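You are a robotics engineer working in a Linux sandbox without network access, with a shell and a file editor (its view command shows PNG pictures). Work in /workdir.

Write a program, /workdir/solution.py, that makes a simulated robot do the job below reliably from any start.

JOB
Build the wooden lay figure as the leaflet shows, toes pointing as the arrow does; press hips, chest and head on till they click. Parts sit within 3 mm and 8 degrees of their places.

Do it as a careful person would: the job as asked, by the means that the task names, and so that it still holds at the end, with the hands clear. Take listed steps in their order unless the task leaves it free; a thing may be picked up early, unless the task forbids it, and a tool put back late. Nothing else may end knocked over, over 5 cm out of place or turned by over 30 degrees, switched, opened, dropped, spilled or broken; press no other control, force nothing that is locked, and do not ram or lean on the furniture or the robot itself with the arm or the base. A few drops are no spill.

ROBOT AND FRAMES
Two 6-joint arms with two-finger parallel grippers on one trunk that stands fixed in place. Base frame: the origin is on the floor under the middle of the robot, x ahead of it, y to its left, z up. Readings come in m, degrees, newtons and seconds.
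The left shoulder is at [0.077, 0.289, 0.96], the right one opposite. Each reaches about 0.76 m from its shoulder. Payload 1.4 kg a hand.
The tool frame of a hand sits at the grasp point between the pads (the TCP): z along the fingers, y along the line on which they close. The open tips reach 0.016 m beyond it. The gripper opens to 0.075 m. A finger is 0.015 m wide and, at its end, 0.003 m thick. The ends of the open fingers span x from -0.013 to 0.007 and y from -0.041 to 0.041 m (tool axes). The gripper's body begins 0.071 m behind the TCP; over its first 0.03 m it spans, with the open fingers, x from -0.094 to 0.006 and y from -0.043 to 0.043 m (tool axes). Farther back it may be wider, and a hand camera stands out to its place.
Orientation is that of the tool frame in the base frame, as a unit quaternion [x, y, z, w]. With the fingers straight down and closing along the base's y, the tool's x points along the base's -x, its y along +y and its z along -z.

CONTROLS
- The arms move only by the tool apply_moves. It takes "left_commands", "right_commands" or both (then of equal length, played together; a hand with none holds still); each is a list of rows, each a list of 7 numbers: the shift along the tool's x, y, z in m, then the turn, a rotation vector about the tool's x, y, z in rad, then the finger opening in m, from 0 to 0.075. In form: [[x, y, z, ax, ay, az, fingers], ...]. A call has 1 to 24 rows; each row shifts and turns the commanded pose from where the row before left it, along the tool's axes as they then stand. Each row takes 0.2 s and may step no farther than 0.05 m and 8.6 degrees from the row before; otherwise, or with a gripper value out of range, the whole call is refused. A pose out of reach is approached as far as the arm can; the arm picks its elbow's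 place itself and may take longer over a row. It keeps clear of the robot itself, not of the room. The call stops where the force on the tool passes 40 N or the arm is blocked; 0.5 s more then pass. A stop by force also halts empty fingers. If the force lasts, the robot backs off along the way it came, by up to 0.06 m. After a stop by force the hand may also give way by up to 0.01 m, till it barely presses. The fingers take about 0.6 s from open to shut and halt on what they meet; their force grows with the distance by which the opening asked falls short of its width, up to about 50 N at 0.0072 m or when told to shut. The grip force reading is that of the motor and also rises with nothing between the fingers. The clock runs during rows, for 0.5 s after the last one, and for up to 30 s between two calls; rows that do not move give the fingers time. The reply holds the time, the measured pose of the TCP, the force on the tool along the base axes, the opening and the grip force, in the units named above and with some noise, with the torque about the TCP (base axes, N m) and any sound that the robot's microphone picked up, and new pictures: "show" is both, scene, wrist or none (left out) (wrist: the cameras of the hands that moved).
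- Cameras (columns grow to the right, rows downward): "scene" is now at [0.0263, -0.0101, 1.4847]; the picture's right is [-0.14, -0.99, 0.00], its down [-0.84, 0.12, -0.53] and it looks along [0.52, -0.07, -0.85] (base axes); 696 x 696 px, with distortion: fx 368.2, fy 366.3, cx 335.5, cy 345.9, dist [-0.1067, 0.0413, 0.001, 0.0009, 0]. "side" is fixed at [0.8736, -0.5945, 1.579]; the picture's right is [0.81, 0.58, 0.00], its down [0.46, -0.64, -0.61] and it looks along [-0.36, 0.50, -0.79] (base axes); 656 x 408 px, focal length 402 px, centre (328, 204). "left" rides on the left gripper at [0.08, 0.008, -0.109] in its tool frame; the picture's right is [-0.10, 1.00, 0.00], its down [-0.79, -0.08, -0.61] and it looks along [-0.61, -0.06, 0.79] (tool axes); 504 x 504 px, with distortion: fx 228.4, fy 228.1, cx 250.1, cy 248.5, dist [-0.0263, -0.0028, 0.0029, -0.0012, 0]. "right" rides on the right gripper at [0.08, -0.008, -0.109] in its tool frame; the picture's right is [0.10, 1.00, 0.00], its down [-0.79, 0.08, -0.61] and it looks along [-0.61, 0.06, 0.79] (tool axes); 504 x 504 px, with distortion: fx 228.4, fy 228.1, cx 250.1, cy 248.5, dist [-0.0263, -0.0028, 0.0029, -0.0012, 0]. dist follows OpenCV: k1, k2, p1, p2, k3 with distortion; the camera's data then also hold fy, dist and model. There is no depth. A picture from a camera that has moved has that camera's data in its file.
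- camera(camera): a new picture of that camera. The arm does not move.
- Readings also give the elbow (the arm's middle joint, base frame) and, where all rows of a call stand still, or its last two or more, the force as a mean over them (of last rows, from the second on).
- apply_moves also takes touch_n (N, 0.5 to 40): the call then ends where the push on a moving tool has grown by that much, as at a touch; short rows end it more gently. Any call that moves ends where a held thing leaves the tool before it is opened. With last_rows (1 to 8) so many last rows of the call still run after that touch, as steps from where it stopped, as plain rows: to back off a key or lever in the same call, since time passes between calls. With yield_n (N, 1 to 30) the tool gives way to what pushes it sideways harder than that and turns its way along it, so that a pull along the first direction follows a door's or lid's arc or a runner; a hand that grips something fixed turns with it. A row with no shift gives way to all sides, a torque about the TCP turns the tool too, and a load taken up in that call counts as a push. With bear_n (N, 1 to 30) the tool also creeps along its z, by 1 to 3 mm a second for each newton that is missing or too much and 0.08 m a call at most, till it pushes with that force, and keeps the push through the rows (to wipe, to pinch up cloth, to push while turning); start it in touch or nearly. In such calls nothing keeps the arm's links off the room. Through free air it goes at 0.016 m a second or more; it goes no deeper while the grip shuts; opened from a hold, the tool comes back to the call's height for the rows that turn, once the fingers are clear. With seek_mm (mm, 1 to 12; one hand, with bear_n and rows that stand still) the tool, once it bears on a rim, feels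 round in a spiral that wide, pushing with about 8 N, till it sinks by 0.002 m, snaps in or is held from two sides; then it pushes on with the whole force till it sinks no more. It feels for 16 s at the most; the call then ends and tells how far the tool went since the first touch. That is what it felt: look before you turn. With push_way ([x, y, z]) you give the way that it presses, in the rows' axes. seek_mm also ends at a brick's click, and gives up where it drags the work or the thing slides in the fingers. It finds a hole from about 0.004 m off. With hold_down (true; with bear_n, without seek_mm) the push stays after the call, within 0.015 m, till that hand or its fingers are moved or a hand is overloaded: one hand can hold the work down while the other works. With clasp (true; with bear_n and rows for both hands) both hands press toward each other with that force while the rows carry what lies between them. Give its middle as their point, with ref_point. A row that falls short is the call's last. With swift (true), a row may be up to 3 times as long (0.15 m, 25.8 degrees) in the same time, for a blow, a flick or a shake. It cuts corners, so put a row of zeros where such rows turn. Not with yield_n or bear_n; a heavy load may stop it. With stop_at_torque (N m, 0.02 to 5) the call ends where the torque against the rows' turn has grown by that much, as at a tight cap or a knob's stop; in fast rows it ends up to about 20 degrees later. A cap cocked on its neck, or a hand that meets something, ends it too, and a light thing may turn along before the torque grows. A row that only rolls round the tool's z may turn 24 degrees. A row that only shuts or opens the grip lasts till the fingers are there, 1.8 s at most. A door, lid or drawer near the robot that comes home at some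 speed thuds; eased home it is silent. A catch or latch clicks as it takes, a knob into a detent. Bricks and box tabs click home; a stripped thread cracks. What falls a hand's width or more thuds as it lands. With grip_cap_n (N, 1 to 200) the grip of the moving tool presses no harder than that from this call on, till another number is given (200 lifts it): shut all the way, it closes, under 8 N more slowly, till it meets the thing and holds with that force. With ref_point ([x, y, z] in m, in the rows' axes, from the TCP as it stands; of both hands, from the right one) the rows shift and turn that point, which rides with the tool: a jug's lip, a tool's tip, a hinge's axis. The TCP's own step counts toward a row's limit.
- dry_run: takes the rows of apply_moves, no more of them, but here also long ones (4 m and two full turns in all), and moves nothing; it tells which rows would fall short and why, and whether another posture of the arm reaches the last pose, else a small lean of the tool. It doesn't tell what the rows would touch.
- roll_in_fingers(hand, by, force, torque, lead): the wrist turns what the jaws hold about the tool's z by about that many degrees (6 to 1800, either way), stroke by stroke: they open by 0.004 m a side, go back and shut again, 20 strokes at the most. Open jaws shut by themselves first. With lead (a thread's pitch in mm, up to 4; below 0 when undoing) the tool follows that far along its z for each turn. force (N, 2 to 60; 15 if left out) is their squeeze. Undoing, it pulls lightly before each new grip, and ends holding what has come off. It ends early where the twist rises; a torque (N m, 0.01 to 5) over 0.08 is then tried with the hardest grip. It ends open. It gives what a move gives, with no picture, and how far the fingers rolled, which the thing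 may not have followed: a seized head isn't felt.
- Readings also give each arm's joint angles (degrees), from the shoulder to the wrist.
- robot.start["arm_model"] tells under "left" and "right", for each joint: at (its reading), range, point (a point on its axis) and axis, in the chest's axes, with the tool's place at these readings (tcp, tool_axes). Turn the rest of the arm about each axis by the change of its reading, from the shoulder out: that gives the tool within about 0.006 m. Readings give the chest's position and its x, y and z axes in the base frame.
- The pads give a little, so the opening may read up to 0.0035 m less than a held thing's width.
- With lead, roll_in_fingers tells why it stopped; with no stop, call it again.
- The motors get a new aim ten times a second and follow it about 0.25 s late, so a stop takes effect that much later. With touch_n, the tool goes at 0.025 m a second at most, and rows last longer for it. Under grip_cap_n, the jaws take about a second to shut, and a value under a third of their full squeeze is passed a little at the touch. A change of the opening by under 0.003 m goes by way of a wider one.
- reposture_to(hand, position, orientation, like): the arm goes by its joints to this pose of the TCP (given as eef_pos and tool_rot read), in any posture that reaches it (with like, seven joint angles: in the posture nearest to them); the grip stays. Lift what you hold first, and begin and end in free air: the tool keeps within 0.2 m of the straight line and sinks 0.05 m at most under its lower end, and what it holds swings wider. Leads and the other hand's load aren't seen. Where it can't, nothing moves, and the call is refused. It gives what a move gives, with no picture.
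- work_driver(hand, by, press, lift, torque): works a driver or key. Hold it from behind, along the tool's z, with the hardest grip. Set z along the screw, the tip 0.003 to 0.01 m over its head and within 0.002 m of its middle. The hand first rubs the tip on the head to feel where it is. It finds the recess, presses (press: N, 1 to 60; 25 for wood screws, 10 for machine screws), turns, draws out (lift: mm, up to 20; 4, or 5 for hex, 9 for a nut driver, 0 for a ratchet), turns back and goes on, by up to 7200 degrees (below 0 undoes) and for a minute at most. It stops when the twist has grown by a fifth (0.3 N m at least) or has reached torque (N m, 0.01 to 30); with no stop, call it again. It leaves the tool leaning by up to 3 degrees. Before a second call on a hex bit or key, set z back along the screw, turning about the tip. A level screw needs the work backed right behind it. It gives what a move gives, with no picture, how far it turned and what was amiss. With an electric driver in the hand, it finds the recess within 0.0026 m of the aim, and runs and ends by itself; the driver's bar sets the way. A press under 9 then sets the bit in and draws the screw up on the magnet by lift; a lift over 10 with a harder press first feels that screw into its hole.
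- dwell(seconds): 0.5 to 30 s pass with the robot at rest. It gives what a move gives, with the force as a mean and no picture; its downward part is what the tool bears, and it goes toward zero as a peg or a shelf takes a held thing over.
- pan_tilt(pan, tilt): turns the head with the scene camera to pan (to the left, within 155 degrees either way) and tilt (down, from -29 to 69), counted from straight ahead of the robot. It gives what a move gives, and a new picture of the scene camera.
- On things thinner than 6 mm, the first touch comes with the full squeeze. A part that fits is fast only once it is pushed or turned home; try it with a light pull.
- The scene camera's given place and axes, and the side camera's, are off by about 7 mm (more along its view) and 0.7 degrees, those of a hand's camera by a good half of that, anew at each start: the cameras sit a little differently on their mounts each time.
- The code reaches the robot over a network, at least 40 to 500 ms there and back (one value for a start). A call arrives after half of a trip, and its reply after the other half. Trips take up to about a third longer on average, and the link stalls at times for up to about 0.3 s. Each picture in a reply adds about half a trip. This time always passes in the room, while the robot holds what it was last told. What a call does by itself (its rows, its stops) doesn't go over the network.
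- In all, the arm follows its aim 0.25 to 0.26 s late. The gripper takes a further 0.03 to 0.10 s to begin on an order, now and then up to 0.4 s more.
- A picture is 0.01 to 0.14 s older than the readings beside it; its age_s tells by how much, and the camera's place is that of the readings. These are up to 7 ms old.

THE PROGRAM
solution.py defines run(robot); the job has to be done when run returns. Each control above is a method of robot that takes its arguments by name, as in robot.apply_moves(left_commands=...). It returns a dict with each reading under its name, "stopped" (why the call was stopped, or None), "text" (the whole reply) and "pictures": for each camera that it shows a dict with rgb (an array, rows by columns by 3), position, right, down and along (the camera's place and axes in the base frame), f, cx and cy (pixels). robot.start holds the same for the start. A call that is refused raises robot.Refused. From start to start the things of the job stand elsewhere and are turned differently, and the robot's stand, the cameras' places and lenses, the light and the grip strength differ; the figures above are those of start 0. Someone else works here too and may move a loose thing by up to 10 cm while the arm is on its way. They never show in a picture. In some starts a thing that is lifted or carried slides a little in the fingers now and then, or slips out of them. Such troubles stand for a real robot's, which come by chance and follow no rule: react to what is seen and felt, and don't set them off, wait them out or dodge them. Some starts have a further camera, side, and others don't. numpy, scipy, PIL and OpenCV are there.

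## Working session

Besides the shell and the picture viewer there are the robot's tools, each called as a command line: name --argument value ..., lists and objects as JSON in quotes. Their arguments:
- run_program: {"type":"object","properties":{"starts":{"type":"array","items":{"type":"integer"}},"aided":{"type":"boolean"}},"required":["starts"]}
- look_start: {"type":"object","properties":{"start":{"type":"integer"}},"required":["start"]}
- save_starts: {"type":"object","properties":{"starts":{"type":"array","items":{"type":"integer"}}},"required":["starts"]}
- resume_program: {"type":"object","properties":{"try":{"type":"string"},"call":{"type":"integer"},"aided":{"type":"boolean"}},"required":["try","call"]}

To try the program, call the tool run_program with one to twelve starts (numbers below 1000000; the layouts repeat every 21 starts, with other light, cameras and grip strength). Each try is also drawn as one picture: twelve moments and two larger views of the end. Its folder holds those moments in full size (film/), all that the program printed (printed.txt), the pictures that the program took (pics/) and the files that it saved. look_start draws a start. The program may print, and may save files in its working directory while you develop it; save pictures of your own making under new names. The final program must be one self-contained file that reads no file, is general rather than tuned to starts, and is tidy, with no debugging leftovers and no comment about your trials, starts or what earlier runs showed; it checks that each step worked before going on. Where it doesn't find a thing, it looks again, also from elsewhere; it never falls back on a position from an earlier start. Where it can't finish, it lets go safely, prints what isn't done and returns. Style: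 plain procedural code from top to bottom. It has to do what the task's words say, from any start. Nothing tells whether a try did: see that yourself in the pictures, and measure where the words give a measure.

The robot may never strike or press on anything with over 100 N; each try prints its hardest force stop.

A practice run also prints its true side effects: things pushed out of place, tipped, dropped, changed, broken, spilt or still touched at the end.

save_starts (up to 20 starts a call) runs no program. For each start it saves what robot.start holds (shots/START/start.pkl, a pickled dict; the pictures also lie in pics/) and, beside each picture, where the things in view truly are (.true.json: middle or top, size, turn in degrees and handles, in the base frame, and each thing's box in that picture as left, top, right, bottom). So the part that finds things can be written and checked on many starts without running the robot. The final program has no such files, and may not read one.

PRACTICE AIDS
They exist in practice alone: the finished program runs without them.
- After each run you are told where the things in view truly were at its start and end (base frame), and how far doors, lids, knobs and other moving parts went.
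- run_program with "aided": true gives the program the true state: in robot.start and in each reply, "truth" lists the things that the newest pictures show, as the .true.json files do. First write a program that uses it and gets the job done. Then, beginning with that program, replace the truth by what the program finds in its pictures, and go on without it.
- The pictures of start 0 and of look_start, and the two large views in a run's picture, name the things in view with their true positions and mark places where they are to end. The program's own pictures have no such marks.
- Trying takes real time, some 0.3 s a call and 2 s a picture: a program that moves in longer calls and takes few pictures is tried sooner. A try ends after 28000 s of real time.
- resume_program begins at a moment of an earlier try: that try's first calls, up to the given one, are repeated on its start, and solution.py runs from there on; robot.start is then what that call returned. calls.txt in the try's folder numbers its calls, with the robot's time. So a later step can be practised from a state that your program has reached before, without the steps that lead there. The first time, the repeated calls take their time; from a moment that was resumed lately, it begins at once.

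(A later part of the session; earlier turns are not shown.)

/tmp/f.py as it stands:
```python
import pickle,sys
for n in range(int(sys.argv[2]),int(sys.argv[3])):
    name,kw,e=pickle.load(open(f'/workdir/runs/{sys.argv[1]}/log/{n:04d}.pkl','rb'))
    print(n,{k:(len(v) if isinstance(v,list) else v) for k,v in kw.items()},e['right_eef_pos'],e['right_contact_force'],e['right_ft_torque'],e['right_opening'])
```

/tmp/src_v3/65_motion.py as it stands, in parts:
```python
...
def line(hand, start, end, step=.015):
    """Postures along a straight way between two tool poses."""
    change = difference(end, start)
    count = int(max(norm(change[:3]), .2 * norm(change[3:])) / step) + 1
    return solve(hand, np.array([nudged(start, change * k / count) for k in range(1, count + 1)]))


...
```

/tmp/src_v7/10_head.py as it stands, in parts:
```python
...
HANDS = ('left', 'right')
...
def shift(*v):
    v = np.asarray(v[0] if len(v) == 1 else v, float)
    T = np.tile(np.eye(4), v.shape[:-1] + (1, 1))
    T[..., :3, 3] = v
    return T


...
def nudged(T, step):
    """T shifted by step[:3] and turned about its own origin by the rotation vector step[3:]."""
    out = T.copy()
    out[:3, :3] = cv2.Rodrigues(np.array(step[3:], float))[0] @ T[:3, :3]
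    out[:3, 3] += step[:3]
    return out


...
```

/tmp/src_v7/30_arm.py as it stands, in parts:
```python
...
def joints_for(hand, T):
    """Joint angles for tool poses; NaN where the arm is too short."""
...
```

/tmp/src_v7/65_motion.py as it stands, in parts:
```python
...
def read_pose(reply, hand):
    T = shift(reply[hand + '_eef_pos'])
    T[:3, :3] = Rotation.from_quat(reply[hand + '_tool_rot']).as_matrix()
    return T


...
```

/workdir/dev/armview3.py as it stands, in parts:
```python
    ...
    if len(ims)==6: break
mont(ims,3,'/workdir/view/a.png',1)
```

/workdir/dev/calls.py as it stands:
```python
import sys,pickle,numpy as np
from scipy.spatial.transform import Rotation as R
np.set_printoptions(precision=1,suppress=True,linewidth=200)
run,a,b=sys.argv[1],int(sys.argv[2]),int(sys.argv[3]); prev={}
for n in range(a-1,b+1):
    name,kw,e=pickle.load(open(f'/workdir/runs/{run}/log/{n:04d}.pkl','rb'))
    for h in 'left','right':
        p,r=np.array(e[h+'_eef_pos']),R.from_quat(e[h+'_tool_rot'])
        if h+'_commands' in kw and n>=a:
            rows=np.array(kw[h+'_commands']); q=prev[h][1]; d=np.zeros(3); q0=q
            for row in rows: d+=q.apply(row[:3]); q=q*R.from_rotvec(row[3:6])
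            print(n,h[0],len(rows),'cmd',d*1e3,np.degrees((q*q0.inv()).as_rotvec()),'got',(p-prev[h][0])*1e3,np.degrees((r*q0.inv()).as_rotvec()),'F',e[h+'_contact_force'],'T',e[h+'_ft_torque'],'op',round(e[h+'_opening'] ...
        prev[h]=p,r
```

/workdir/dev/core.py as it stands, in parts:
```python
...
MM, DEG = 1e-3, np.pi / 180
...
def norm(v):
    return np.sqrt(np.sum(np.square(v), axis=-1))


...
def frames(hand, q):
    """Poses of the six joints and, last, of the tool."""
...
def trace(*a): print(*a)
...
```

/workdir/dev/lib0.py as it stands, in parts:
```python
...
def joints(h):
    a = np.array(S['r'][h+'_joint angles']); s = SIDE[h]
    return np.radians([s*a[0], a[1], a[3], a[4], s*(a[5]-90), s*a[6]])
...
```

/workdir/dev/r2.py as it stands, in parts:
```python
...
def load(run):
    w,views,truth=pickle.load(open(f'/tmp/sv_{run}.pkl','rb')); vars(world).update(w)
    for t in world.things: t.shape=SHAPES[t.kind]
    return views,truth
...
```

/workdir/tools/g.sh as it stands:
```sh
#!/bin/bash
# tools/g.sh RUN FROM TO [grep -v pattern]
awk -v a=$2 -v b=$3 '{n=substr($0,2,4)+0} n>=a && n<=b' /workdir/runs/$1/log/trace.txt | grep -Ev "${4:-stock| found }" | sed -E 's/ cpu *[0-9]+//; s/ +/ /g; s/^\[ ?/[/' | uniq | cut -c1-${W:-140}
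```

```bash
cd /tmp/rp; cat /workdir/dev/ent.py | head -30; OMP_NUM_THREADS=1 python /workdir/dev/ent.py 028 | cut -c1-200 | tail -30; cd /workdir; for d in runs/028_*; do awk -v r=$(basename $d) '/ (pick|thread|press|mend|put_down|inspect|recover|seat) [a-z]+[@ ]/ && !/press with/ {last=$0} /heard:/ {sub(/.*cpu *[0-9]+\] */,"",last); print r, $1, $2, substr(last,1,26), $(NF-1)}' $d/log/trace.txt; done | sed 's/028_start//' | grep -v "thud" | cut -c1-90 | awk '{printf "%s | ", $0} NR%2==0 {print ""}'
```

```text
import sys,glob,re,numpy as np,collections
np.set_printoptions(precision=1,suppress=True,linewidth=200)
ok=collections.defaultdict(list); tries=collections.defaultdict(list)
for f in sorted(glob.glob(f'/workdir/runs/{sys.argv[1]}*/log/trace.txt')):
    kind=None
    for l in open(f):
        m=re.search(r'\] +thread ([a-z ]+)@',l)
        if m: kind=m.group(1); n=0; last=None; where=f.split('/')[3][9:]+':'+l[1:5].strip()
        if kind and ' mouth ' in l: n+=1; last=np.array(l.split('mouth')[1].strip(' []\n').split(),float)
        if kind and re.search(r'\] +seat ',l): ok[kind].append(last); tries[kind].append(f'{n}'+(f'({where})' if n>1 else '')); kind=None
        if kind and 'CAUGHT' in l: tries[kind].append(f'X{n}({where})'); kind=None
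for k in ok:
    a=np.array(ok[k]); print(k,len(a),'mean',a.mean(0),'sd',a.std(0),' '.join(t for t in tries[k] if t!='1'))
print(np.array(ok['foot']).T)
foot 19 mean [ 0.1  0.1 -7.7] sd [0.5 0.6 1.3] 2(10:77) 5(10:138) 2(12:74) 4(13:106) 2(14:75) 2(17:139) 2(18:77) 2(18:185) X4(8:75) 2(8:145) 2(8:199)
shin 18 mean [-0.   0.  -7.9] sd [0.3 0.4 1.6] 2(12:216) 2(12:255) 2(14:140) 2(17:180) X9(18:224) 2(19:152)
knee 18 mean [-0.   0.1 -7.8] sd [0.5 0.4 1.6] X9(13:257) 2(14:245) 2(18:425) 2(19:219) 2(19:261)
thigh 18 mean [-0.1  0.1 -8.2] sd [0.4 0.3 1.8] 2(12:376) 2(14:283) 2(8:396)
hips 9 mean [-0.1 -0.2 -9.5] sd [0.4 0.3 2. ] 5(8:432)
waist 9 mean [-0.   0.3 -7.7] sd [0.4 0.3 1.6] 2(11:402) 2(13:511) 5(14:387) 2(17:397)
chest 9 mean [-0.3 -0.2 -9.1] sd [0.3 0.3 1.1] 2(10:469) 4(18:590) 2(8:526)
head 8 mean [ 0.  -0.  -3.4] sd [0.1 0.2 0.4] 2(17:473) 2(18:663) X0(19:478) X0(19:500) X0(19:522) 2(8:574)
upper arm 14 mean [ 0.2 -0.1 -8.4] sd [0.4 0.4 1.2] 
forearm 14 mean [ 0.1 -0.1 -8.4] sd [0.5 0.3 1.4] 2(10:661)
hand 9 mean [ 0.1 -0.  -8. ] sd [0.4 0.6 1.7] X1(10:795) 2(13:967) X1(17:661) X0(18:892) X0(18:914) X0(18:936)
[[ 0.8 -0.3  0.7  1.  -0.5  0.5 -0.2  0.2 -0.3  0.4 -0.   0.5 -0.2  0.1 -0.1 -0.6 -0.9  0.2  0.7]
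 [-0.1 -0.3  0.2  0.3 -0.1 -1.2  0.6  1.3  0.3 -0.6 -0.2 -0.6 -0.3 -0.1 -0.3  0.8  0.7  0.4  0.3]
 [-6.5 -8.9 -8.7 -8.8 -7.8 -8.2 -7.8 -7.4 -7.8 -9.8 -7.1 -6.3 -7.6 -6.3 -7.2 -4.3 -8.2 -8.9 -9.8]]
10 [ 427 press hips seat [0.426, -0 snap'] | 10 [ 490 seat chest@[0.426, -0.003, pop'] | 
10 [ 510 press hips seat [0.426, -0 snap'] | 10 [ 562 press head seat [0.427, -0 snap'] | 
10 [ 672 thread forearm@[0.386, -0. pop'] | 10 [ 723 press hips seat [0.425, -0 snap'] | 
10 [ 805 thread hand@[0.633, -0.208 pop'] | 10 [ 841 press hips seat [0.426, -0 snap'] | 
10 [ 842 press hips seat [0.426, -0 pop'] | 10 [ 852 press hips seat [0.425, -0 snap'] | 
11 [ 375 seat hips@[0.416, -0.005,  snap'] | 11 [ 462 press chest seat [0.417, - snap'] | 
11 [ 512 press head seat [0.417, -0 snap'] | 12 [ 426 seat hips@[0.424, -0.002,  snap'] | 
12 [ 495 press chest seat [0.425, - snap'] | 12 [ 547 press head seat [0.426, -0 snap'] | 
13 [ 485 press hips seat [0.411, -0 snap'] | 13 [ 574 press chest seat [0.411, - snap'] | 
13 [ 625 press head seat [0.412, -0 snap'] | 13 [ 710 thread forearm@[0.421, -0. pop'] | 
13 [ 725 press hips seat [0.411, -0 snap'] | 13 [ 738 press hips seat [0.411, -0 pop'] | 
13 [ 876 press hips seat [0.412, -0 snap'] | 13 [ 905 thread forearm@[0.636, -0. pop'] | 
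13 [ 918 press hips seat [0.414, -0 snap'] | 14 [ 371 press hips seat [0.405, -0 snap'] | 
14 [ 479 press chest seat [0.405, - snap'] | 14 [ 527 press head seat [0.406, -0 snap'] | 
14 [ 584 thread upper arm@[0.452, - pop'] | 14 [ 599 press hips seat [0.405, -0 snap'] | 
14 [ 688 thread hand@[0.541, -0.168 pop'] | 14 [ 839 press hips seat [0.405, -0 snap'] | 
17 [ 383 press hips seat [0.468, 0. snap'] | 17 [ 458 press chest seat [0.469, 0 snap'] | 
17 [ 521 press head seat [0.469, 0. snap'] | 17 [ 677 thread hand@[0.441, -0.409 pop'] | 
18 [ 544 press hips seat [0.49, 0.0 snap'] | 18 [ 648 press chest seat [0.491, 0 snap'] | 
18 [ 708 press head seat [0.491, 0. snap'] | 19 [ 376 press hips seat [0.534, 0. snap'] | 
19 [ 464 press chest seat [0.535, 0 snap'] | 8 [ 485 seat hips@[0.569, 0.065, 0 snap'] | 
8 [ 558 press chest seat [0.568, 0 snap'] | 8 [ 734 press head seat [0.567, 0. pop'] | 
8 [ 748 press hips seat [0.569, 0. snap'] | 8 [ 811 press chest seat [0.568, 0 pop'] | 
8 [ 833 press hips seat [0.569, 0. snap'] | 8 [ 986 press hips seat [0.571, 0. pop'] | 
8 [1006 2284s press hips seat [0.571, 0. snap'] | 8 [1018 2309s press hips seat [0.571, 0. pop'] | 
8 [1057 2395s press hips seat [0.571, 0. snap'] | 8 [1059 2400s press hips seat [0.571, 0. pop'] | 
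8 [1075 2432s press hips seat [0.572, 0. snap'] | 8 [1077 2437s press hips seat [0.572, 0. pop'] | 
8 [1094 2471s press hips seat [0.571, 0. snap'] | 8 [1096 2476s press hips seat [0.571, 0. pop'] | 
8 [1131 2549s press hips seat [0.572, 0. snap'] | 8 [1133 2555s press hips seat [0.572, 0. pop'] | 
8 [1171 2640s press hips seat [0.572, 0. snap'] | 8 [1173 2645s press hips seat [0.572, 0. pop'] | 
8 [1184 2665s press hips seat [0.572, 0. snap'] | 8 [1186 2669s press hips seat [0.572, 0. pop'] | 
8 [1224 2750s press hips seat [0.572, 0. snap'] | 8 [1226 2755s press hips seat [0.572, 0. pop'] | 
8 [1259 2825s press hips seat [0.572, 0. snap'] | 8 [1387 3122s press head seat [0.574, 0. snap'] | 
```

```bash
cd /workdir; g(){ echo "== $1"; W=110 tools/g.sh 028_start$1 $2 $3 "stock| found | fit " ; }; g 10 661 676; g 13 700 712; g 13 895 907; g 14 574 586; g 14 678 700; g 13 722 740; cd /tmp/rp; OMP_NUM_THREADS=1 python /workdir/dev/calls.py 028_start8 1055 1060 | cut -c1-220;  OMP_NUM_THREADS=1 python /workdir/dev/calls.py 028_start10 839 843 | cut -c1-220
```

```text
== 10
[661 1664s] thread forearm@[0.386, -0.456, 0.767] lean1 forearm seat [0.417, 0.053, 1.021]
[668 1686s] aim [-1.85 0.81 3.02] [-0. 0. 0.]
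[669 1688s] aim [0.99 0.17 4.28] [-0. 0. 0.]
[670 1690s] aim [0.25 0.46 3.62] [-0. 0. 0.]
[671 1692s] lower [45.41 -0.11 -0.17 46.07] [1.5, 2.7, 2.2]
[672 1692s] ['heard: pop'] None
[672 1694s] lower [41.21 0.35 0.58 44.24] [1.3, 1.3, 1.5]
[673 1695s] mouth [-0.73 0.42 -2.74]
== 13
[706 1533s] aim [-0.3 -1.78 3.54] [-0. 0. 0.]
[707 1535s] aim [ 0.05 -1.36 3.86] [-0. 0. 0.]
[708 1536s] aim [-0.56 -0.63 3.72] [-0. 0. 0.]
[709 1538s] aim [-0.61 0.55 3.96] [-0. 0. 0.]
[710 1538s] ['heard: pop'] None
[710 1540s] lower [45.64 0.99 1.54 45.19] [1.6, -0.5, 0.8]
[711 1542s] lower [41.32 0.53 1.03 40.58] [1.4, 0.1, 1.0]
[712 1544s] lower [37. 0.5 1.04 36.03] [2.1, 0.3, 0.9]
== 13
[899 1946s] aim [-0.2 -0.87 4.21] [-0. 0. 0.]
[900 1948s] aim [ 1.69 -1.27 5.45] [-0. 0. 0.]
[901 1949s] aim [ 1.62 -0.82 5.45] [-0. 0. 0.]
[902 1951s] aim [0.6 0.08 4.4 ] [-0. 0. 0.]
[903 1953s] lower [45.93 -1.53 1.08 45.85] [0.3, 0.1, 1.0]
[904 1955s] lower [41.47 -1.25 1.07 42.47] [0.8, 0.7, 1.6]
[905 1955s] ['heard: pop'] None
[905 1957s] lower [37. -2.78 0.27 34.62] [0.6, 2.1, 0.4]
[906 1957s] mouth [ -0.6 0.06 -12.26]
[906 1957s] seat forearm@[0.398, 0.039, 1.051] lean29 forearm seat [0.402, 0.023, 1.021] 
[907 1960s] lower [28.4 -1.46 -0.03 27.36] [0.3, 1.0, 0.8]
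== 14
[579 1304s] aim [1.07 0.46 4.55] [0. 0. 0.]
[580 1306s] aim [-0.31 1.32 2.88] [0. 0. 0.]
[581 1308s] aim [-1.22 0.87 3.46] [0. 0. 0.]
[582 1310s] aim [-0.64 0.82 2.54] [0. 0. 0.]
[583 1312s] lower [84.77 1.32 -1.45 87.48] [0.4, 1.2, 3.0]
[584 1312s] ['heard: pop'] None
[584 1314s] lower [79. 0.7 -0.69 77.17] [0.8, 2.9, 1.5]
[585 1315s] mouth [ 0.89 -0.2 -11.58]
[585 1315s] seat upper arm@[0.404, 0.037, 1.051] lean29 upper arm seat [0.405, 0.0, 0.984] 
[586 1318s] lower [67. 1.65 -0.83 66.54] [0.2, 2.1, 1.5]
== 14
[683 1559s] aim [-0.51 -0.86 2.56] [ 0. -0. 0.]
[684 1560s] aim [0.88 0.83 3.16] [ 0. -0. 0.]
[685 1562s] aim [1.64 0.83 4.61] [ 0. -0. 0.]
[686 1563s] aim [1.06 0.36 4.56] [ 0. -0. 0.]
[687 1565s] lower [11.04 0.07 0.1 11.27] [0.4, -0.6, 2.4]
[688 1565s] ['heard: pop'] None
[688 1567s] lower [ 6.52 -0.89 -0.5 6.84] [0.8, -0.7, 0.7]
[689 1569s] lower [ 2. -0.8 -1.24 1.5 ] [0.9, 0.4, 1.3]
[690 1570s] mouth [-0.28 0.6 -8.29]
[690 1570s] seat hand@[0.411, -0.112, 1.054] lean28 hand seat [0.411, -0.111, 1.052] 
[691 1573s] lower [ 0. -0.06 -0.34 2. ] [-0.7, 0.2, -0.1]
[694 1577s] seated hand [-0.87 -0.4 ]
[694 1577s] press hips seat [0.407, -0.037, 0.889]
[694 1577s] press with left [ 0.07 270. 65. 8.93]
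== 13
[725 1572s] ['heard: snap'] None
[726 1575s] press 0 [-0.1 -0.01 -0.09] [0. 0. 0.] [-0.8, -2.0, 0.0]
[727 1577s] press 1 [ 0.01 -0.13 -0.25] [0.06 0. 0. ] [-1.1, 0.1, 0.7]
[728 1579s] press 2 [-0.19 -0.05 -0.55] [0.05 0.08 0. ] [0.1, 0.2, 3.0]
[729 1582s] press 3 [ 0.08 -0.08 -0.81] [0.17 0.11 0. ] [-1.8, -1.5, 3.4]
[730 1584s] press 4 [-0.9 0.56 -1.5 ] [0.12 0.16 0. ] [-2.1, 0.3, 5.0]
[731 1586s] press 5 [-0.8 0.24 -1.91] [ 0.66 -0.17 0. ] [-2.8, -1.4, 7.1]
[732 1588s] press 6 [-0.92 0.3 -2.19] [ 1.14 -0.31 0. ] [-2.2, -1.2, 5.7]
[733 1590s] press 7 [-0.83 0.49 -2.68] [ 1.7 -0.5 0. ] [-4.6, -2.8, 6.5]
[734 1592s] press 8 [-0.54 0.27 -2.98] [ 2.19 -0.79 0. ] [-4.2, -0.7, 9.0]
[735 1595s] press 9 [-0.56 0.25 -3.55] [ 2.51 -0.96 0. ] [-5.3, -0.9, 11.6]
[738 1599s] ['heard: pop'] None
[739 1603s] press hips seat [0.411, -0.031, 0.89]
[739 1603s] press with left [ 0.07 90. 65. 10.14]
1055 l 9 cmd [-4.3  1.7 -8.8] [ 0.7  1.4 -0.2] got [-0.1  0.1 -0.6] [-0.1 -0.2 -0. ] F [-1.7, 0.5, 3.2] T [0.0, 0.0, 0.06] op 59.0 
1056 l 9 cmd [-4.1  1.5 -8.8] [ 0.7  1.4 -0.1] got [-0.2 -0.1 -0.5] [0. 0. 0.] F [-1.3, 1.1, 4.9] T [-0.01, -0.02, 0.08] op 59.0 
1057 l 9 cmd [-3.8  1.7 -8.6] [ 0.7  1.4 -0.1] got [ 0.1  0.7 -0.1] [ 0.2 -0.1  0.1] F [-1.2, 0.0, 5.3] T [-0.05, -0.15, -0.04] op 59.0 snap
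1058 l 12 cmd [17.  -6.9 42.9] [-2.9 -7.   0.4] got [ 0.7 -1.   2. ] [-0.  -0.  -0.2] F [-3.0, 1.5, -0.8] T [-0.13, -0.37, 0.02] op 59.0 
1059 l 1 cmd [0. 0. 0.] [0. 0. 0.] got [0.8 0.3 0.9] [-0.2 -0.2  0.2] F [0.0, 0.5, 0.5] T [-0.01, 0.0, 0.04] op 75.2 pop
1060 l 11 cmd [-32.   -0.2  25.5] [-0.2 -0.2  0. ] got [-29.7   1.2  19.3] [ 0.4  0.5 -0.2] F [-0.5, 1.1, -0.9] T [-0.01, -0.01, 0.01] op 75.2 
839 l 8 cmd [-1.7  1.7 -6.1] [ 0.8  0.9 -0.3] got [ 0.1  0.  -0.5] [ 0.  -0.2  0. ] F [-0.9, 0.1, 7.4] T [0.06, -0.01, -0.04] op 58.7 
840 l 8 cmd [-1.6  1.8 -6.2] [ 0.8  1.  -0.3] got [ 0.   0.  -0.3] [-0.2 -0.1 -0.1] F [-0.5, -1.2, 9.1] T [0.03, -0.02, -0.01] op 58.7 
841 l 8 cmd [-1.6  1.7 -6. ] [ 0.8  1.  -0.3] got [ 0.5 -0.1 -0.9] [-0.1  0.2 -0.1] F [-1.6, 0.0, 10.3] T [-0.01, -0.03, -0.04] op 58.7 snap
842 l 12 cmd [ 12.7 -11.   53.3] [-7.9 -8.4  2.6] got [0.1 0.3 2.3] [-0.3 -0.8  0.3] F [-0.2, 0.7, 0.9] T [-0.03, -0.01, 0.05] op 58.7 pop
843 l 1 cmd [0. 0. 0.] [0. 0. 0.] got [-0.4 -0.4 -0.1] [0. 0. 0.] F [-0.8, 0.3, 1.1] T [0.01, -0.01, 0.03] op 74.8 
```

```bash
cd /tmp/rp; ls /workdir/dev; cat > c.py <<'E'
import sys; sys.path.insert(0,'/workdir/dev')
from snap import *
import glob,os
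out={}
for d in sorted(glob.glob('/workdir/runs/02[68]_start*')):
    run=os.path.basename(d); sent={}; rec=[]
    files=sorted(glob.glob(d+'/log/*.pkl'))
    for f in files:
        name,kw,e=pickle.load(open(f,'rb')); n=int(os.path.basename(f)[:4])
        for h in HANDS:
            T=read_pose(e,h); path=[]
            if name=='start': sent[h]=T
            if name=='reposture_to' and kw['hand']==h:
                S=shift(kw['position']); S[:3,:3]=Rotation.from_quat(kw['orientation']).as_matrix(); sent[h]=S
            rows=kw.get(h+'_commands')
            if rows:
                for r in rows: sent[h]=sent[h]@nudged(np.eye(4),np.array(r[:6])); path.append(sent[h])
                if e.get('stopped'): sent[h]=T
            rec.append((n,h,joints_for(h,np.array(path)) if path else None,joints_for(h,sent[h]),joints_for(h,T),e['time'],e[h+'_contact_force'],e[h+'_opening']))
    out[run]=rec
pickle.dump(out,open('joints.pkl','wb'))
E
OMP_NUM_THREADS=1 python c.py; python - <<'E'
import pickle,numpy as np
np.set_printoptions(precision=2,suppress=True,linewidth=200)
D=pickle.load(open('/tmp/rp/joints.pkl','rb'))
for run,a,b,h in (('028_start13',896,907,'right'),('028_start14',576,586,'right'),('028_start14',680,690,'right')):
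    prev=None
    for n,hh,path,c,q,t,F,op in D[run]:
        if hh==h and a<=n<=b:
            if prev is not None and path is not None: print(n,len(path),'dcmd',np.degrees(c-prev[0]),'dgot',np.degrees(q-prev[1]),'err',np.degrees(q-c))
            prev=c,q
    print(np.degrees(q))
E
```

```text
__pycache__
aid.py
armview.py
armview2.py
armview3.py
cal0.pkl
cal0b.pkl
cal1.py
cal2.py
cal3.py
calls.py
col1.py
collect.py
core.py
cu.py
dry.py
ent.py
fit1.pkl
fit1.py
fit1v.py
fit2.py
fr1.py
fr2.py
fr3.py
ft.py
full.py
hands.py
hooks.py
k2.py
k3.py
kin.py
ks.py
lay.py
lib0.py
lk.py
log
looks.pkl
mats.pkl
mksnap.py
motor.py
off.py
pv.py
r1.py
r2.py
r3.py
rect1.py
replay.py
snap.py
sv.py
sweep.py
t1.py
t10.py
t11.py
t12.py
t13.py
t2.py
t20.py
t21.py
t22.py
t23.py
t24.py
t25.py
t26.py
t27.py
t3.py
t30.py
t31.py
t4.py
t40.py
t41.py
t42.py
t5.py
t6.py
t7.py
t8.py
t9.py
vis0.py
why.py
x1.py
x2.py
x3.py
x4.py
897 9 dcmd [-0.02 -2.55  6.08 -3.73 -0.2  -0.77] dgot [-0.22 -3.11  7.2  -4.7  -0.38 -0.61] err [-0.51  0.99 -1.34  0.79 -0.42  0.83]
898 1 dcmd [0. 0. 0. 0. 0. 0.] dgot [ 0.04 -0.   -0.05  0.06  0.03  0.03] err [-0.47  0.99 -1.39  0.86 -0.39  0.86]
899 7 dcmd [-0.26 -0.82  2.12 -1.66  0.12 -0.47] dgot [-0.16 -1.2   2.69 -1.98 -0.04 -0.67] err [-0.37  0.62 -0.83  0.54 -0.55  0.67]
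900 5 dcmd [-0.04  0.25 -0.25  0.2   0.09  0.03] dgot [-0.07 -0.13 -0.27  0.38 -0.05 -0.05] err [-0.4   0.24 -0.84  0.72 -0.69  0.58]
901 5 dcmd [ 0.01  0.25  0.   -0.12  0.15  0.02] dgot [ 0.02  0.15 -0.17  0.06  0.16  0.07] err [-0.4   0.14 -1.02  0.9  -0.68  0.63]
902 5 dcmd [ 0.02  0.15  0.13 -0.17  0.06 -0.02] dgot [-0.02  0.3  -0.13 -0.03  0.   -0.1 ] err [-0.44  0.28 -1.27  1.04 -0.74  0.54]
903 7 dcmd [-0.14 -0.61  1.75 -1.18 -0.07 -0.09] dgot [-0.11 -0.31  1.67 -1.39 -0.13 -0.17] err [-0.41  0.58 -1.35  0.82 -0.8   0.46]
904 7 dcmd [-0.23 -0.66  1.82 -1.2  -0.2  -0.14] dgot [-0.08 -0.74  1.89 -1.37  0.2  -0.  ] err [-0.26  0.5  -1.28  0.65 -0.4   0.6 ]
905 7 dcmd [-0.23 -0.65  1.79 -1.18 -0.19 -0.14] dgot [-0.14 -0.23  1.78 -0.82 -0.04 -0.04] err [-0.16  0.92 -1.29  1.01 -0.25  0.7 ]
906 1 dcmd [0. 0. 0. 0. 0. 0.] dgot [0. 0. 0. 0. 0. 0.] err [-0.16  0.92 -1.29  1.01 -0.25  0.7 ]
907 8 dcmd [-0.13 -1.88  4.92 -4.22 -0.28 -1.11] dgot [-0.07 -2.16  5.18 -4.37 -0.02 -0.99] err [-0.11  0.64 -1.03  0.86  0.01  0.83]
[-34.45 -30.6  107.22  55.44   1.15   1.51]
577 8 dcmd [-0.31 -1.38  4.15 -2.25 -0.32  0.17] dgot [-0.1  -1.38  4.39 -2.55 -0.09  0.2 ] err [ 0.31 -1.34  3.17 -2.16  0.34 -0.57]
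578 1 dcmd [0. 0. 0. 0. 0. 0.] dgot [-0.01 -0.03  0.05 -0.02 -0.   -0.01] err [ 0.3  -1.38  3.23 -2.18  0.33 -0.58]
579 7 dcmd [-0.4  -1.02  2.21 -1.   -0.02  0.18] dgot [-0.28 -0.9   1.97 -1.06 -0.    0.29] err [ 0.42 -1.25  2.99 -2.25  0.35 -0.46]
580 5 dcmd [-0.06  0.1  -0.03  0.15 -0.04 -0.06] dgot [-0.07 -0.38  0.72 -0.05 -0.08 -0.01] err [ 0.42 -1.74  3.75 -2.44  0.31 -0.41]
581 5 dcmd [-0.04  0.34 -0.29  0.25 -0.   -0.03] dgot [-0.07 -0.02 -0.15  0.08 -0.04 -0.14] err [ 0.39 -2.1   3.89 -2.62  0.27 -0.51]
582 6 dcmd [0.   0.33 0.05 0.2  0.03 0.07] dgot [-0.02  0.88 -1.33  1.11  0.02  0.29] err [ 0.36 -1.55  2.5  -1.7   0.26 -0.29]
583 7 dcmd [-0.2  -1.96  4.65 -3.13 -0.14 -0.35] dgot [-0.15 -1.16  3.15 -2.77 -0.01 -0.23] err [ 0.41 -0.75  1.01 -1.34  0.39 -0.17]
584 7 dcmd [-0.16 -1.48  3.56 -2.27 -0.13 -0.24] dgot [-0.26 -1.19  3.71 -1.63  0.03  0.01] err [ 0.31 -0.46  1.15 -0.7   0.56  0.08]
585 1 dcmd [0. 0. 0. 0. 0. 0.] dgot [ 0.   -0.01  0.04 -0.03  0.    0.  ] err [ 0.31 -0.47  1.19 -0.73  0.56  0.08]
586 9 dcmd [-0.24 -4.14  9.28 -6.97  0.26 -0.45] dgot [-0.18 -4.    9.12 -7.02 -0.   -0.67] err [ 0.37 -0.34  1.03 -0.78  0.3  -0.14]
[-35.05 -29.86 106.93  57.42  -0.2   -5.96]
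681 8 dcmd [ 0.77 -0.34  1.79 -2.71  0.02  1.67] dgot [ 0.75 -0.13  1.1  -2.25  0.04  1.07] err [-0.34  0.32 -0.3   0.41 -0.12 -1.45]
682 1 dcmd [0. 0. 0. 0. 0. 0.] dgot [0. 0. 0. 0. 0. 0.] err [-0.34  0.32 -0.3   0.41 -0.12 -1.45]
683 8 dcmd [ 0.66 -0.38  1.63 -2.18  0.56  1.23] dgot [ 0.62 -0.58  2.39 -3.11  0.26  2.26] err [-0.39  0.12  0.47 -0.52 -0.42 -0.43]
684 5 dcmd [-0.04  0.1  -0.44  0.47  0.09 -0.68] dgot [ 0.2  -0.16 -0.27  0.45  0.27 -0.44] err [-0.15 -0.14  0.64 -0.54 -0.24 -0.19]
685 4 dcmd [-0.1   0.17 -0.2   0.2  -0.03 -0.26] dgot [ 0.02  0.09 -0.58  0.53  0.12 -0.26] err [-0.02 -0.22  0.27 -0.21 -0.1  -0.2 ]
686 5 dcmd [-0.13  0.14  0.11 -0.11 -0.11 -0.12] dgot [-0.08  0.15 -0.13  0.11  0.   -0.15] err [ 0.02 -0.22  0.02  0.    0.01 -0.22]
687 7 dcmd [ 0.2  -0.08  1.06 -1.31 -0.1   0.47] dgot [ 0.17  0.05  0.91 -1.14 -0.04  0.17] err [-0.01 -0.09 -0.13  0.17  0.07 -0.53]
688 7 dcmd [ 0.34 -0.15  1.09 -1.49 -0.01  0.62] dgot [ 0.18 -0.    1.03 -1.41 -0.07  0.38] err [-0.17  0.07 -0.19  0.25  0.01 -0.76]
689 7 dcmd [ 0.32 -0.15  1.07 -1.46 -0.01  0.59] dgot [ 0.35 -0.07  1.3  -1.95 -0.25  0.82] err [-0.15  0.15  0.04 -0.23 -0.23 -0.53]
690 1 dcmd [0. 0. 0. 0. 0. 0.] dgot [ 0.    0.    0.02 -0.02  0.    0.  ] err [-0.15  0.15  0.06 -0.26 -0.23 -0.53]
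[-35.05 -29.86 106.93  57.42  -0.2   -5.96]
```

```bash
cd /tmp/rp; cat > d.py <<'E'
import sys; sys.path.insert(0,'/workdir/dev')
from core import *
import pickle
np.set_printoptions(precision=2,suppress=True,linewidth=200)
D=pickle.load(open('/tmp/rp/joints.pkl','rb'))
R=[]
for run in D:
  for h in HANDS:
    prev=None; last=None
    for n,hh,path,c,q,t,F,op in D[run]:
        if hh!=h: continue
        if prev is not None and path is not None and len(path)>=4:
            P=lambda x: frames(h,x)[-1][:3,3]
            dc,dg=P(c)-P(prev[0]),P(q)-P(prev[1])
            if norm(dc)<.012 and np.isfinite(c).all(): R.append((run,n,h,norm(dc),dg-dc,q,c-prev[0],q-prev[1],prev[1]-prev[0],op,P(q),len(path)))
        prev=c,q
pickle.dump(R,open('fine.pkl','wb'))
j3=np.array([r[5][2] for r in R])/DEG; E=np.array([r[4] for r in R])*1e3; L=np.array([r[3] for r in R])*1e3; j2=np.array([r[5][1] for r in R])/DEG
print(len(R))
for a in range(20,150,10):
    m=(j3>=a)&(j3<a+10)
    if m.sum()>5: print(a,m.sum(),'small',np.median(norm(E[m&(L<3)])).round(2),'mid',np.median(norm(E[m&(L>=3)])).round(2),np.percentile(norm(E[m]),90).round(2))
for run,n in (('028_start13',903),('028_start13',710),('028_start14',583),('028_start14',688),('028_start10',672),('028_start10',805),('028_start17',672)):
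    print(run,n,[ (r[2],r[5]/DEG) for r in R if r[0]==run and r[1]==n])
for run in D:
    m=np.array([r[0]==run for r in R]); print(run,[np.median(norm(E[m&np.array([r[2]==h for r in R])])).round(2) for h in HANDS],end='; ')
E
OMP_NUM_THREADS=1 python d.py
```

```text
4121
20 7 small 1.65 mid 2.68 3.43
30 28 small 1.58 mid 2.3 5.05
40 288 small 1.62 mid 3.88 8.48
50 457 small 1.67 mid 3.54 9.47
60 627 small 1.1 mid 2.39 6.28
70 509 small 1.18 mid 1.66 4.68
80 616 small 1.16 mid 1.63 5.58
90 613 small 1.2 mid 1.9 6.43
100 507 small 1.19 mid 1.66 6.27
110 288 small 1.28 mid 1.91 6.71
120 157 small 1.3 mid 3.4 7.83
130 19 small 1.51 mid 3.69 5.85
028_start13 903 [('right', array([ 55.12,  20.44,  66.41,  46.01,  24.34, -10.13]))]
028_start13 710 [('right', array([ 15.26,  17.97,  65.76,  65.32, -22.42,  17.18]))]
028_start14 583 [('right', array([56.65, 29.35, 50.87, 58.73, 32.94, -2.93]))]
028_start14 688 [('right', array([  2.29,  19.08,  85.36,  75.3 , -56.38,  81.84]))]
028_start10 672 [('right', array([56.19, 29.52, 54.47, 51.68, 28.  , -5.02]))]
028_start10 805 [('right', array([ 15.8 ,  -1.63, 106.3 ,  16.17, -33.34,  10.07]))]
028_start17 672 [('right', array([ 12.15,  36.14,  42.8 ,  84.81, -57.64, -70.92]))]
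026_start0 [np.float64(1.5), np.float64(1.57)]; 026_start1 [np.float64(2.57), np.float64(2.01)]; 026_start2 [np.float64(1.6), np.float64(1.93)]; 026_start3 [np.float64(1.41), np.float64(1.39)]; 026_start4 [np.float64(1.47), np.float64(1.94)]; 026_start5 [np.float64(1.56), np.float64(1.15)]; 026_start6 [np.float64(1.76), np.float64(2.0)]; 026_start7 [np.float64(1.39), np.float64(1.87)]; 026_start9 [np.float64(1.49), np.float64(1.81)]; 028_start10 [np.float64(2.09), np.float64(1.9)]; 028_start11 [np.float64(0.97), np.float64(1.37)]; 028_start12 [np.float64(1.29), np.float64(1.34)]; 028_start13 [np.float64(2.12), np.float64(2.64)]; 028_start14 [np.float64(1.87), np.float64(2.23)]; 028_start16 [np.float64(1.84), np.float64(1.24)]; 028_start17 [np.float64(1.39), np.float64(1.56)]; 028_start18 [np.float64(1.42), np.float64(1.6)]; 028_start19 [np.float64(1.6), np.float64(1.8)]; 028_start8 [np.float64(6.95), np.float64(7.9)]; 
```

```bash
cd /workdir/dev; ls -la --time-style=+%d_%H:%M fr*.py x*.py; for f in fr1 fr2 fr3; do echo "## $f"; cat $f.py | cut -c1-220 | head -40; done; ls ../runs | head -30 | tr '\n' ' '
```

```text
-rw-r--r-- 1 agent agent  969 22_18:19 fr1.py
-rw-r--r-- 1 agent agent  527 22_18:32 fr2.py
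-rw-r--r-- 1 agent agent  667 22_18:54 fr3.py
-rw-r--r-- 1 agent agent 2996 22_22:16 x1.py
-rw-r--r-- 1 agent agent  205 22_23:19 x2.py
-rw-r--r-- 1 agent agent 1509 22_22:46 x3.py
-rw-r--r-- 1 agent agent 1235 22_23:06 x4.py
## fr1
import sys; sys.path.insert(0,'/workdir/dev')
from cal2 import *
rec=pickle.load(open('runs/006_start0/rec.pkl','rb')); h='right'
A=[];B=[];last=None
for e in rec:
    if not e['tag'] or 'right_commands' not in e['k']: continue
    S['r']=e['r']; p,R=pose(h); q=ik(h,p,R); qc=ik(h,*e['C'][h])
    F=frames(h,q); f=np.array(e['r']['right_contact_force']); t=np.array(e['r']['right_ft_torque'])
    tau=np.array([Rj[:,a]@(np.cross(p-o,f)+t) for o,Rj,a in F])
    if e['tag'].startswith('joint'):
        j=int(e['tag'][-1])
        if last!=j: print(); print('joint',j,end=': '); last=j; z=qc[j]
        print('%.2f/%.2f'%(np.degrees(qc[j]-z),np.degrees(q[j]-z)),end=' ')
    elif e['tag'] in('dither','plain','wait','stand'): print(); print(e['tag'],np.degrees(q-qc),(p-e['C'][h][0])*1e3,f,tau,end='')
    A.append(q-qc); B.append(tau)
A=np.array(A);B=np.array(B); print()
for j in range(6): print(j,np.polyfit(A[:,j],B[:,j],1),np.corrcoef(A[:,j],B[:,j])[0,1].round(2))
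## fr2
from off import *
rec=pickle.load(open('runs/006_start0/rec.pkl','rb'))
h='right'
for e in rec:
    if e['tag'] and (e['tag'].startswith('joint') or e['tag'] in('dither','plain','wait')):
        C=shift(e['C'][h][0]); C[:3,:3]=e['C'][h][1]
        qc=joints_for(h,C); T=readpose(e['r'],h); q=joints_for(h,T)
        if e['tag'] in ('joint0','joint1','joint3','dither','plain','wait'): print(e['tag'],'cmd',qc/DEG,'err',(q-qc)/DEG,'mm',(T-C)[:3,3]*1e3,e['r']['right_contact_force'], round(e['r']['time'],1))
print(rec[5]['r'])
## fr3
from off import *
rec=pickle.load(open('runs/006_start0/rec.pkl','rb')); h='right'
def Q(e):
    T=shift(e['C'][h][0]); T[:3,:3]=e['C'][h][1]; return joints_for(h,T),joints_for(h,readpose(e['r'],h)),T,readpose(e['r'],h)
for j in range(6):
    E=[e for e in rec if e['tag']==f'joint{j}']; c0=Q(E[0])[0]
    print(j,'cmd ',np.array([(Q(e)[0]-c0)[j] for e in E])/DEG); print('  meas',np.array([(Q(e)[1]-c0)[j] for e in E])/DEG)
    print('  err mm',np.array([norm((Q(e)[2]-Q(e)[3])[:3,3]) for e in E])*1e3)
for tag in ('dither','plain','wait'):
    print(tag)
    for e in [e for e in rec if e['tag']==tag]: c,m,A,B=Q(e); print((m-c)/DEG,(B-A)[:3,3]*1e3,e['r']['time'])
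002_start0 003_start0 004_start0 004_start13 004_start4 005_start0 006_start0 007_start0 007_start5 008_start0 008_start5 009_start15 009_start4 009_start5 010_start15 010_start4 010_start5 011_start1 011_start10 011_start12 011_start14 011_start16 011_start2 011_start3 011_start6 011_start7 011_start8 012_start0 012_start15 012_start4 
```

```bash
cd /tmp/rp; cat > e.py <<'E'
import sys,re; sys.path.insert(0,'/workdir/dev')
from core import *
import pickle
np.set_printoptions(precision=2,suppress=True,linewidth=200)
R=pickle.load(open('fine.pkl','rb'))
free=set()
for run in {r[0] for r in R}:
    for l in open(f'/workdir/runs/{run}/log/trace.txt'):
        if ' aim ' in l: free.add((run,int(l[1:5])))
R=[r for r in R if (r[0],r[1]) in free]
pickle.dump(R,open('free.pkl','wb'))
print(len(R))
dc,dg,e0=[np.array([r[k] for r in R])/DEG for k in (6,7,8)]
im=np.full((800,1500,3),255,np.uint8)
for j in range(6):
    ox,oy=250+500*(j%3),200+400*(j//3)
    cv2.line(im,(ox-240,oy),(ox+240,oy),(0,0,0));cv2.line(im,(ox,oy-190),(ox,oy+190),(0,0,0));cv2.line(im,(ox-190,oy+190),(ox+190,oy-190),(200,200,200))
    for a,b in zip(dc[:,j],dg[:,j]):
        if abs(a)<1.5 and abs(b)<1.2: cv2.circle(im,(int(ox+160*a),int(oy-160*b)),1,(200,0,0),-1)
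    cv2.putText(im,f'j{j+1}',(ox-230,oy-170),0,.6,(0,0,0))
cv2.imwrite('/workdir/view/a.png',im)
d=dg-dc; m=(abs(d)<1.5).all(1)
print(d[m].std(0)); print(np.corrcoef(d[m].T))
E=np.array([r[4] for r in R])[m]*1e3; print(E.std(0))
# lag-1 correlation
idx={(r[0],r[1]):i for i,r in enumerate(R)}
p=[(i,idx[r[0],r[1]+1]) for i,r in enumerate(R) if (r[0],r[1]+1) in idx and m[i] and m[idx[r[0],r[1]+1]]]; a,b=np.array(p).T
print(len(a))
for j in range(6):
    A=np.c_[dc[b,j],np.sign(dc[b,j]),dc[a,j],np.sign(dc[a,j]),d[a,j],np.ones(len(a))]; w=np.linalg.lstsq(A,d[b,j],rcond=None)[0]; print(j,w,d[b,j].std().round(3),(d[b,j]-A@w).std().round(3))
E
OMP_NUM_THREADS=1 python e.py
```

```text
751
[0.11 0.23 0.38 0.37 0.21 0.19]
[[ 1.   -0.    0.02 -0.04  0.69  0.26]
 [-0.    1.   -0.64  0.53  0.01 -0.01]
 [ 0.02 -0.64  1.   -0.9  -0.02  0.01]
 [-0.04  0.53 -0.9   1.   -0.02  0.03]
 [ 0.69  0.01 -0.02 -0.02  1.    0.31]
 [ 0.26 -0.01  0.01  0.03  0.31  1.  ]]
[0.58 0.64 1.55]
306
0 [-0.57  0.02  0.14 -0.01 -0.32 -0.01] 0.097 0.089
1 [ 0.25 -0.03  0.14  0.01  0.25 -0.02] 0.175 0.159
2 [ 0.7  -0.05  0.08  0.02  0.2   0.04] 0.341 0.32
3 [ 1.09 -0.02  0.09 -0.02  0.49 -0.05] 0.309 0.287
4 [-0.3   0.    0.14 -0.    0.03 -0.01] 0.164 0.155
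5 [ 0.13 -0.    0.09  0.    0.17  0.01] 0.14 0.133
```

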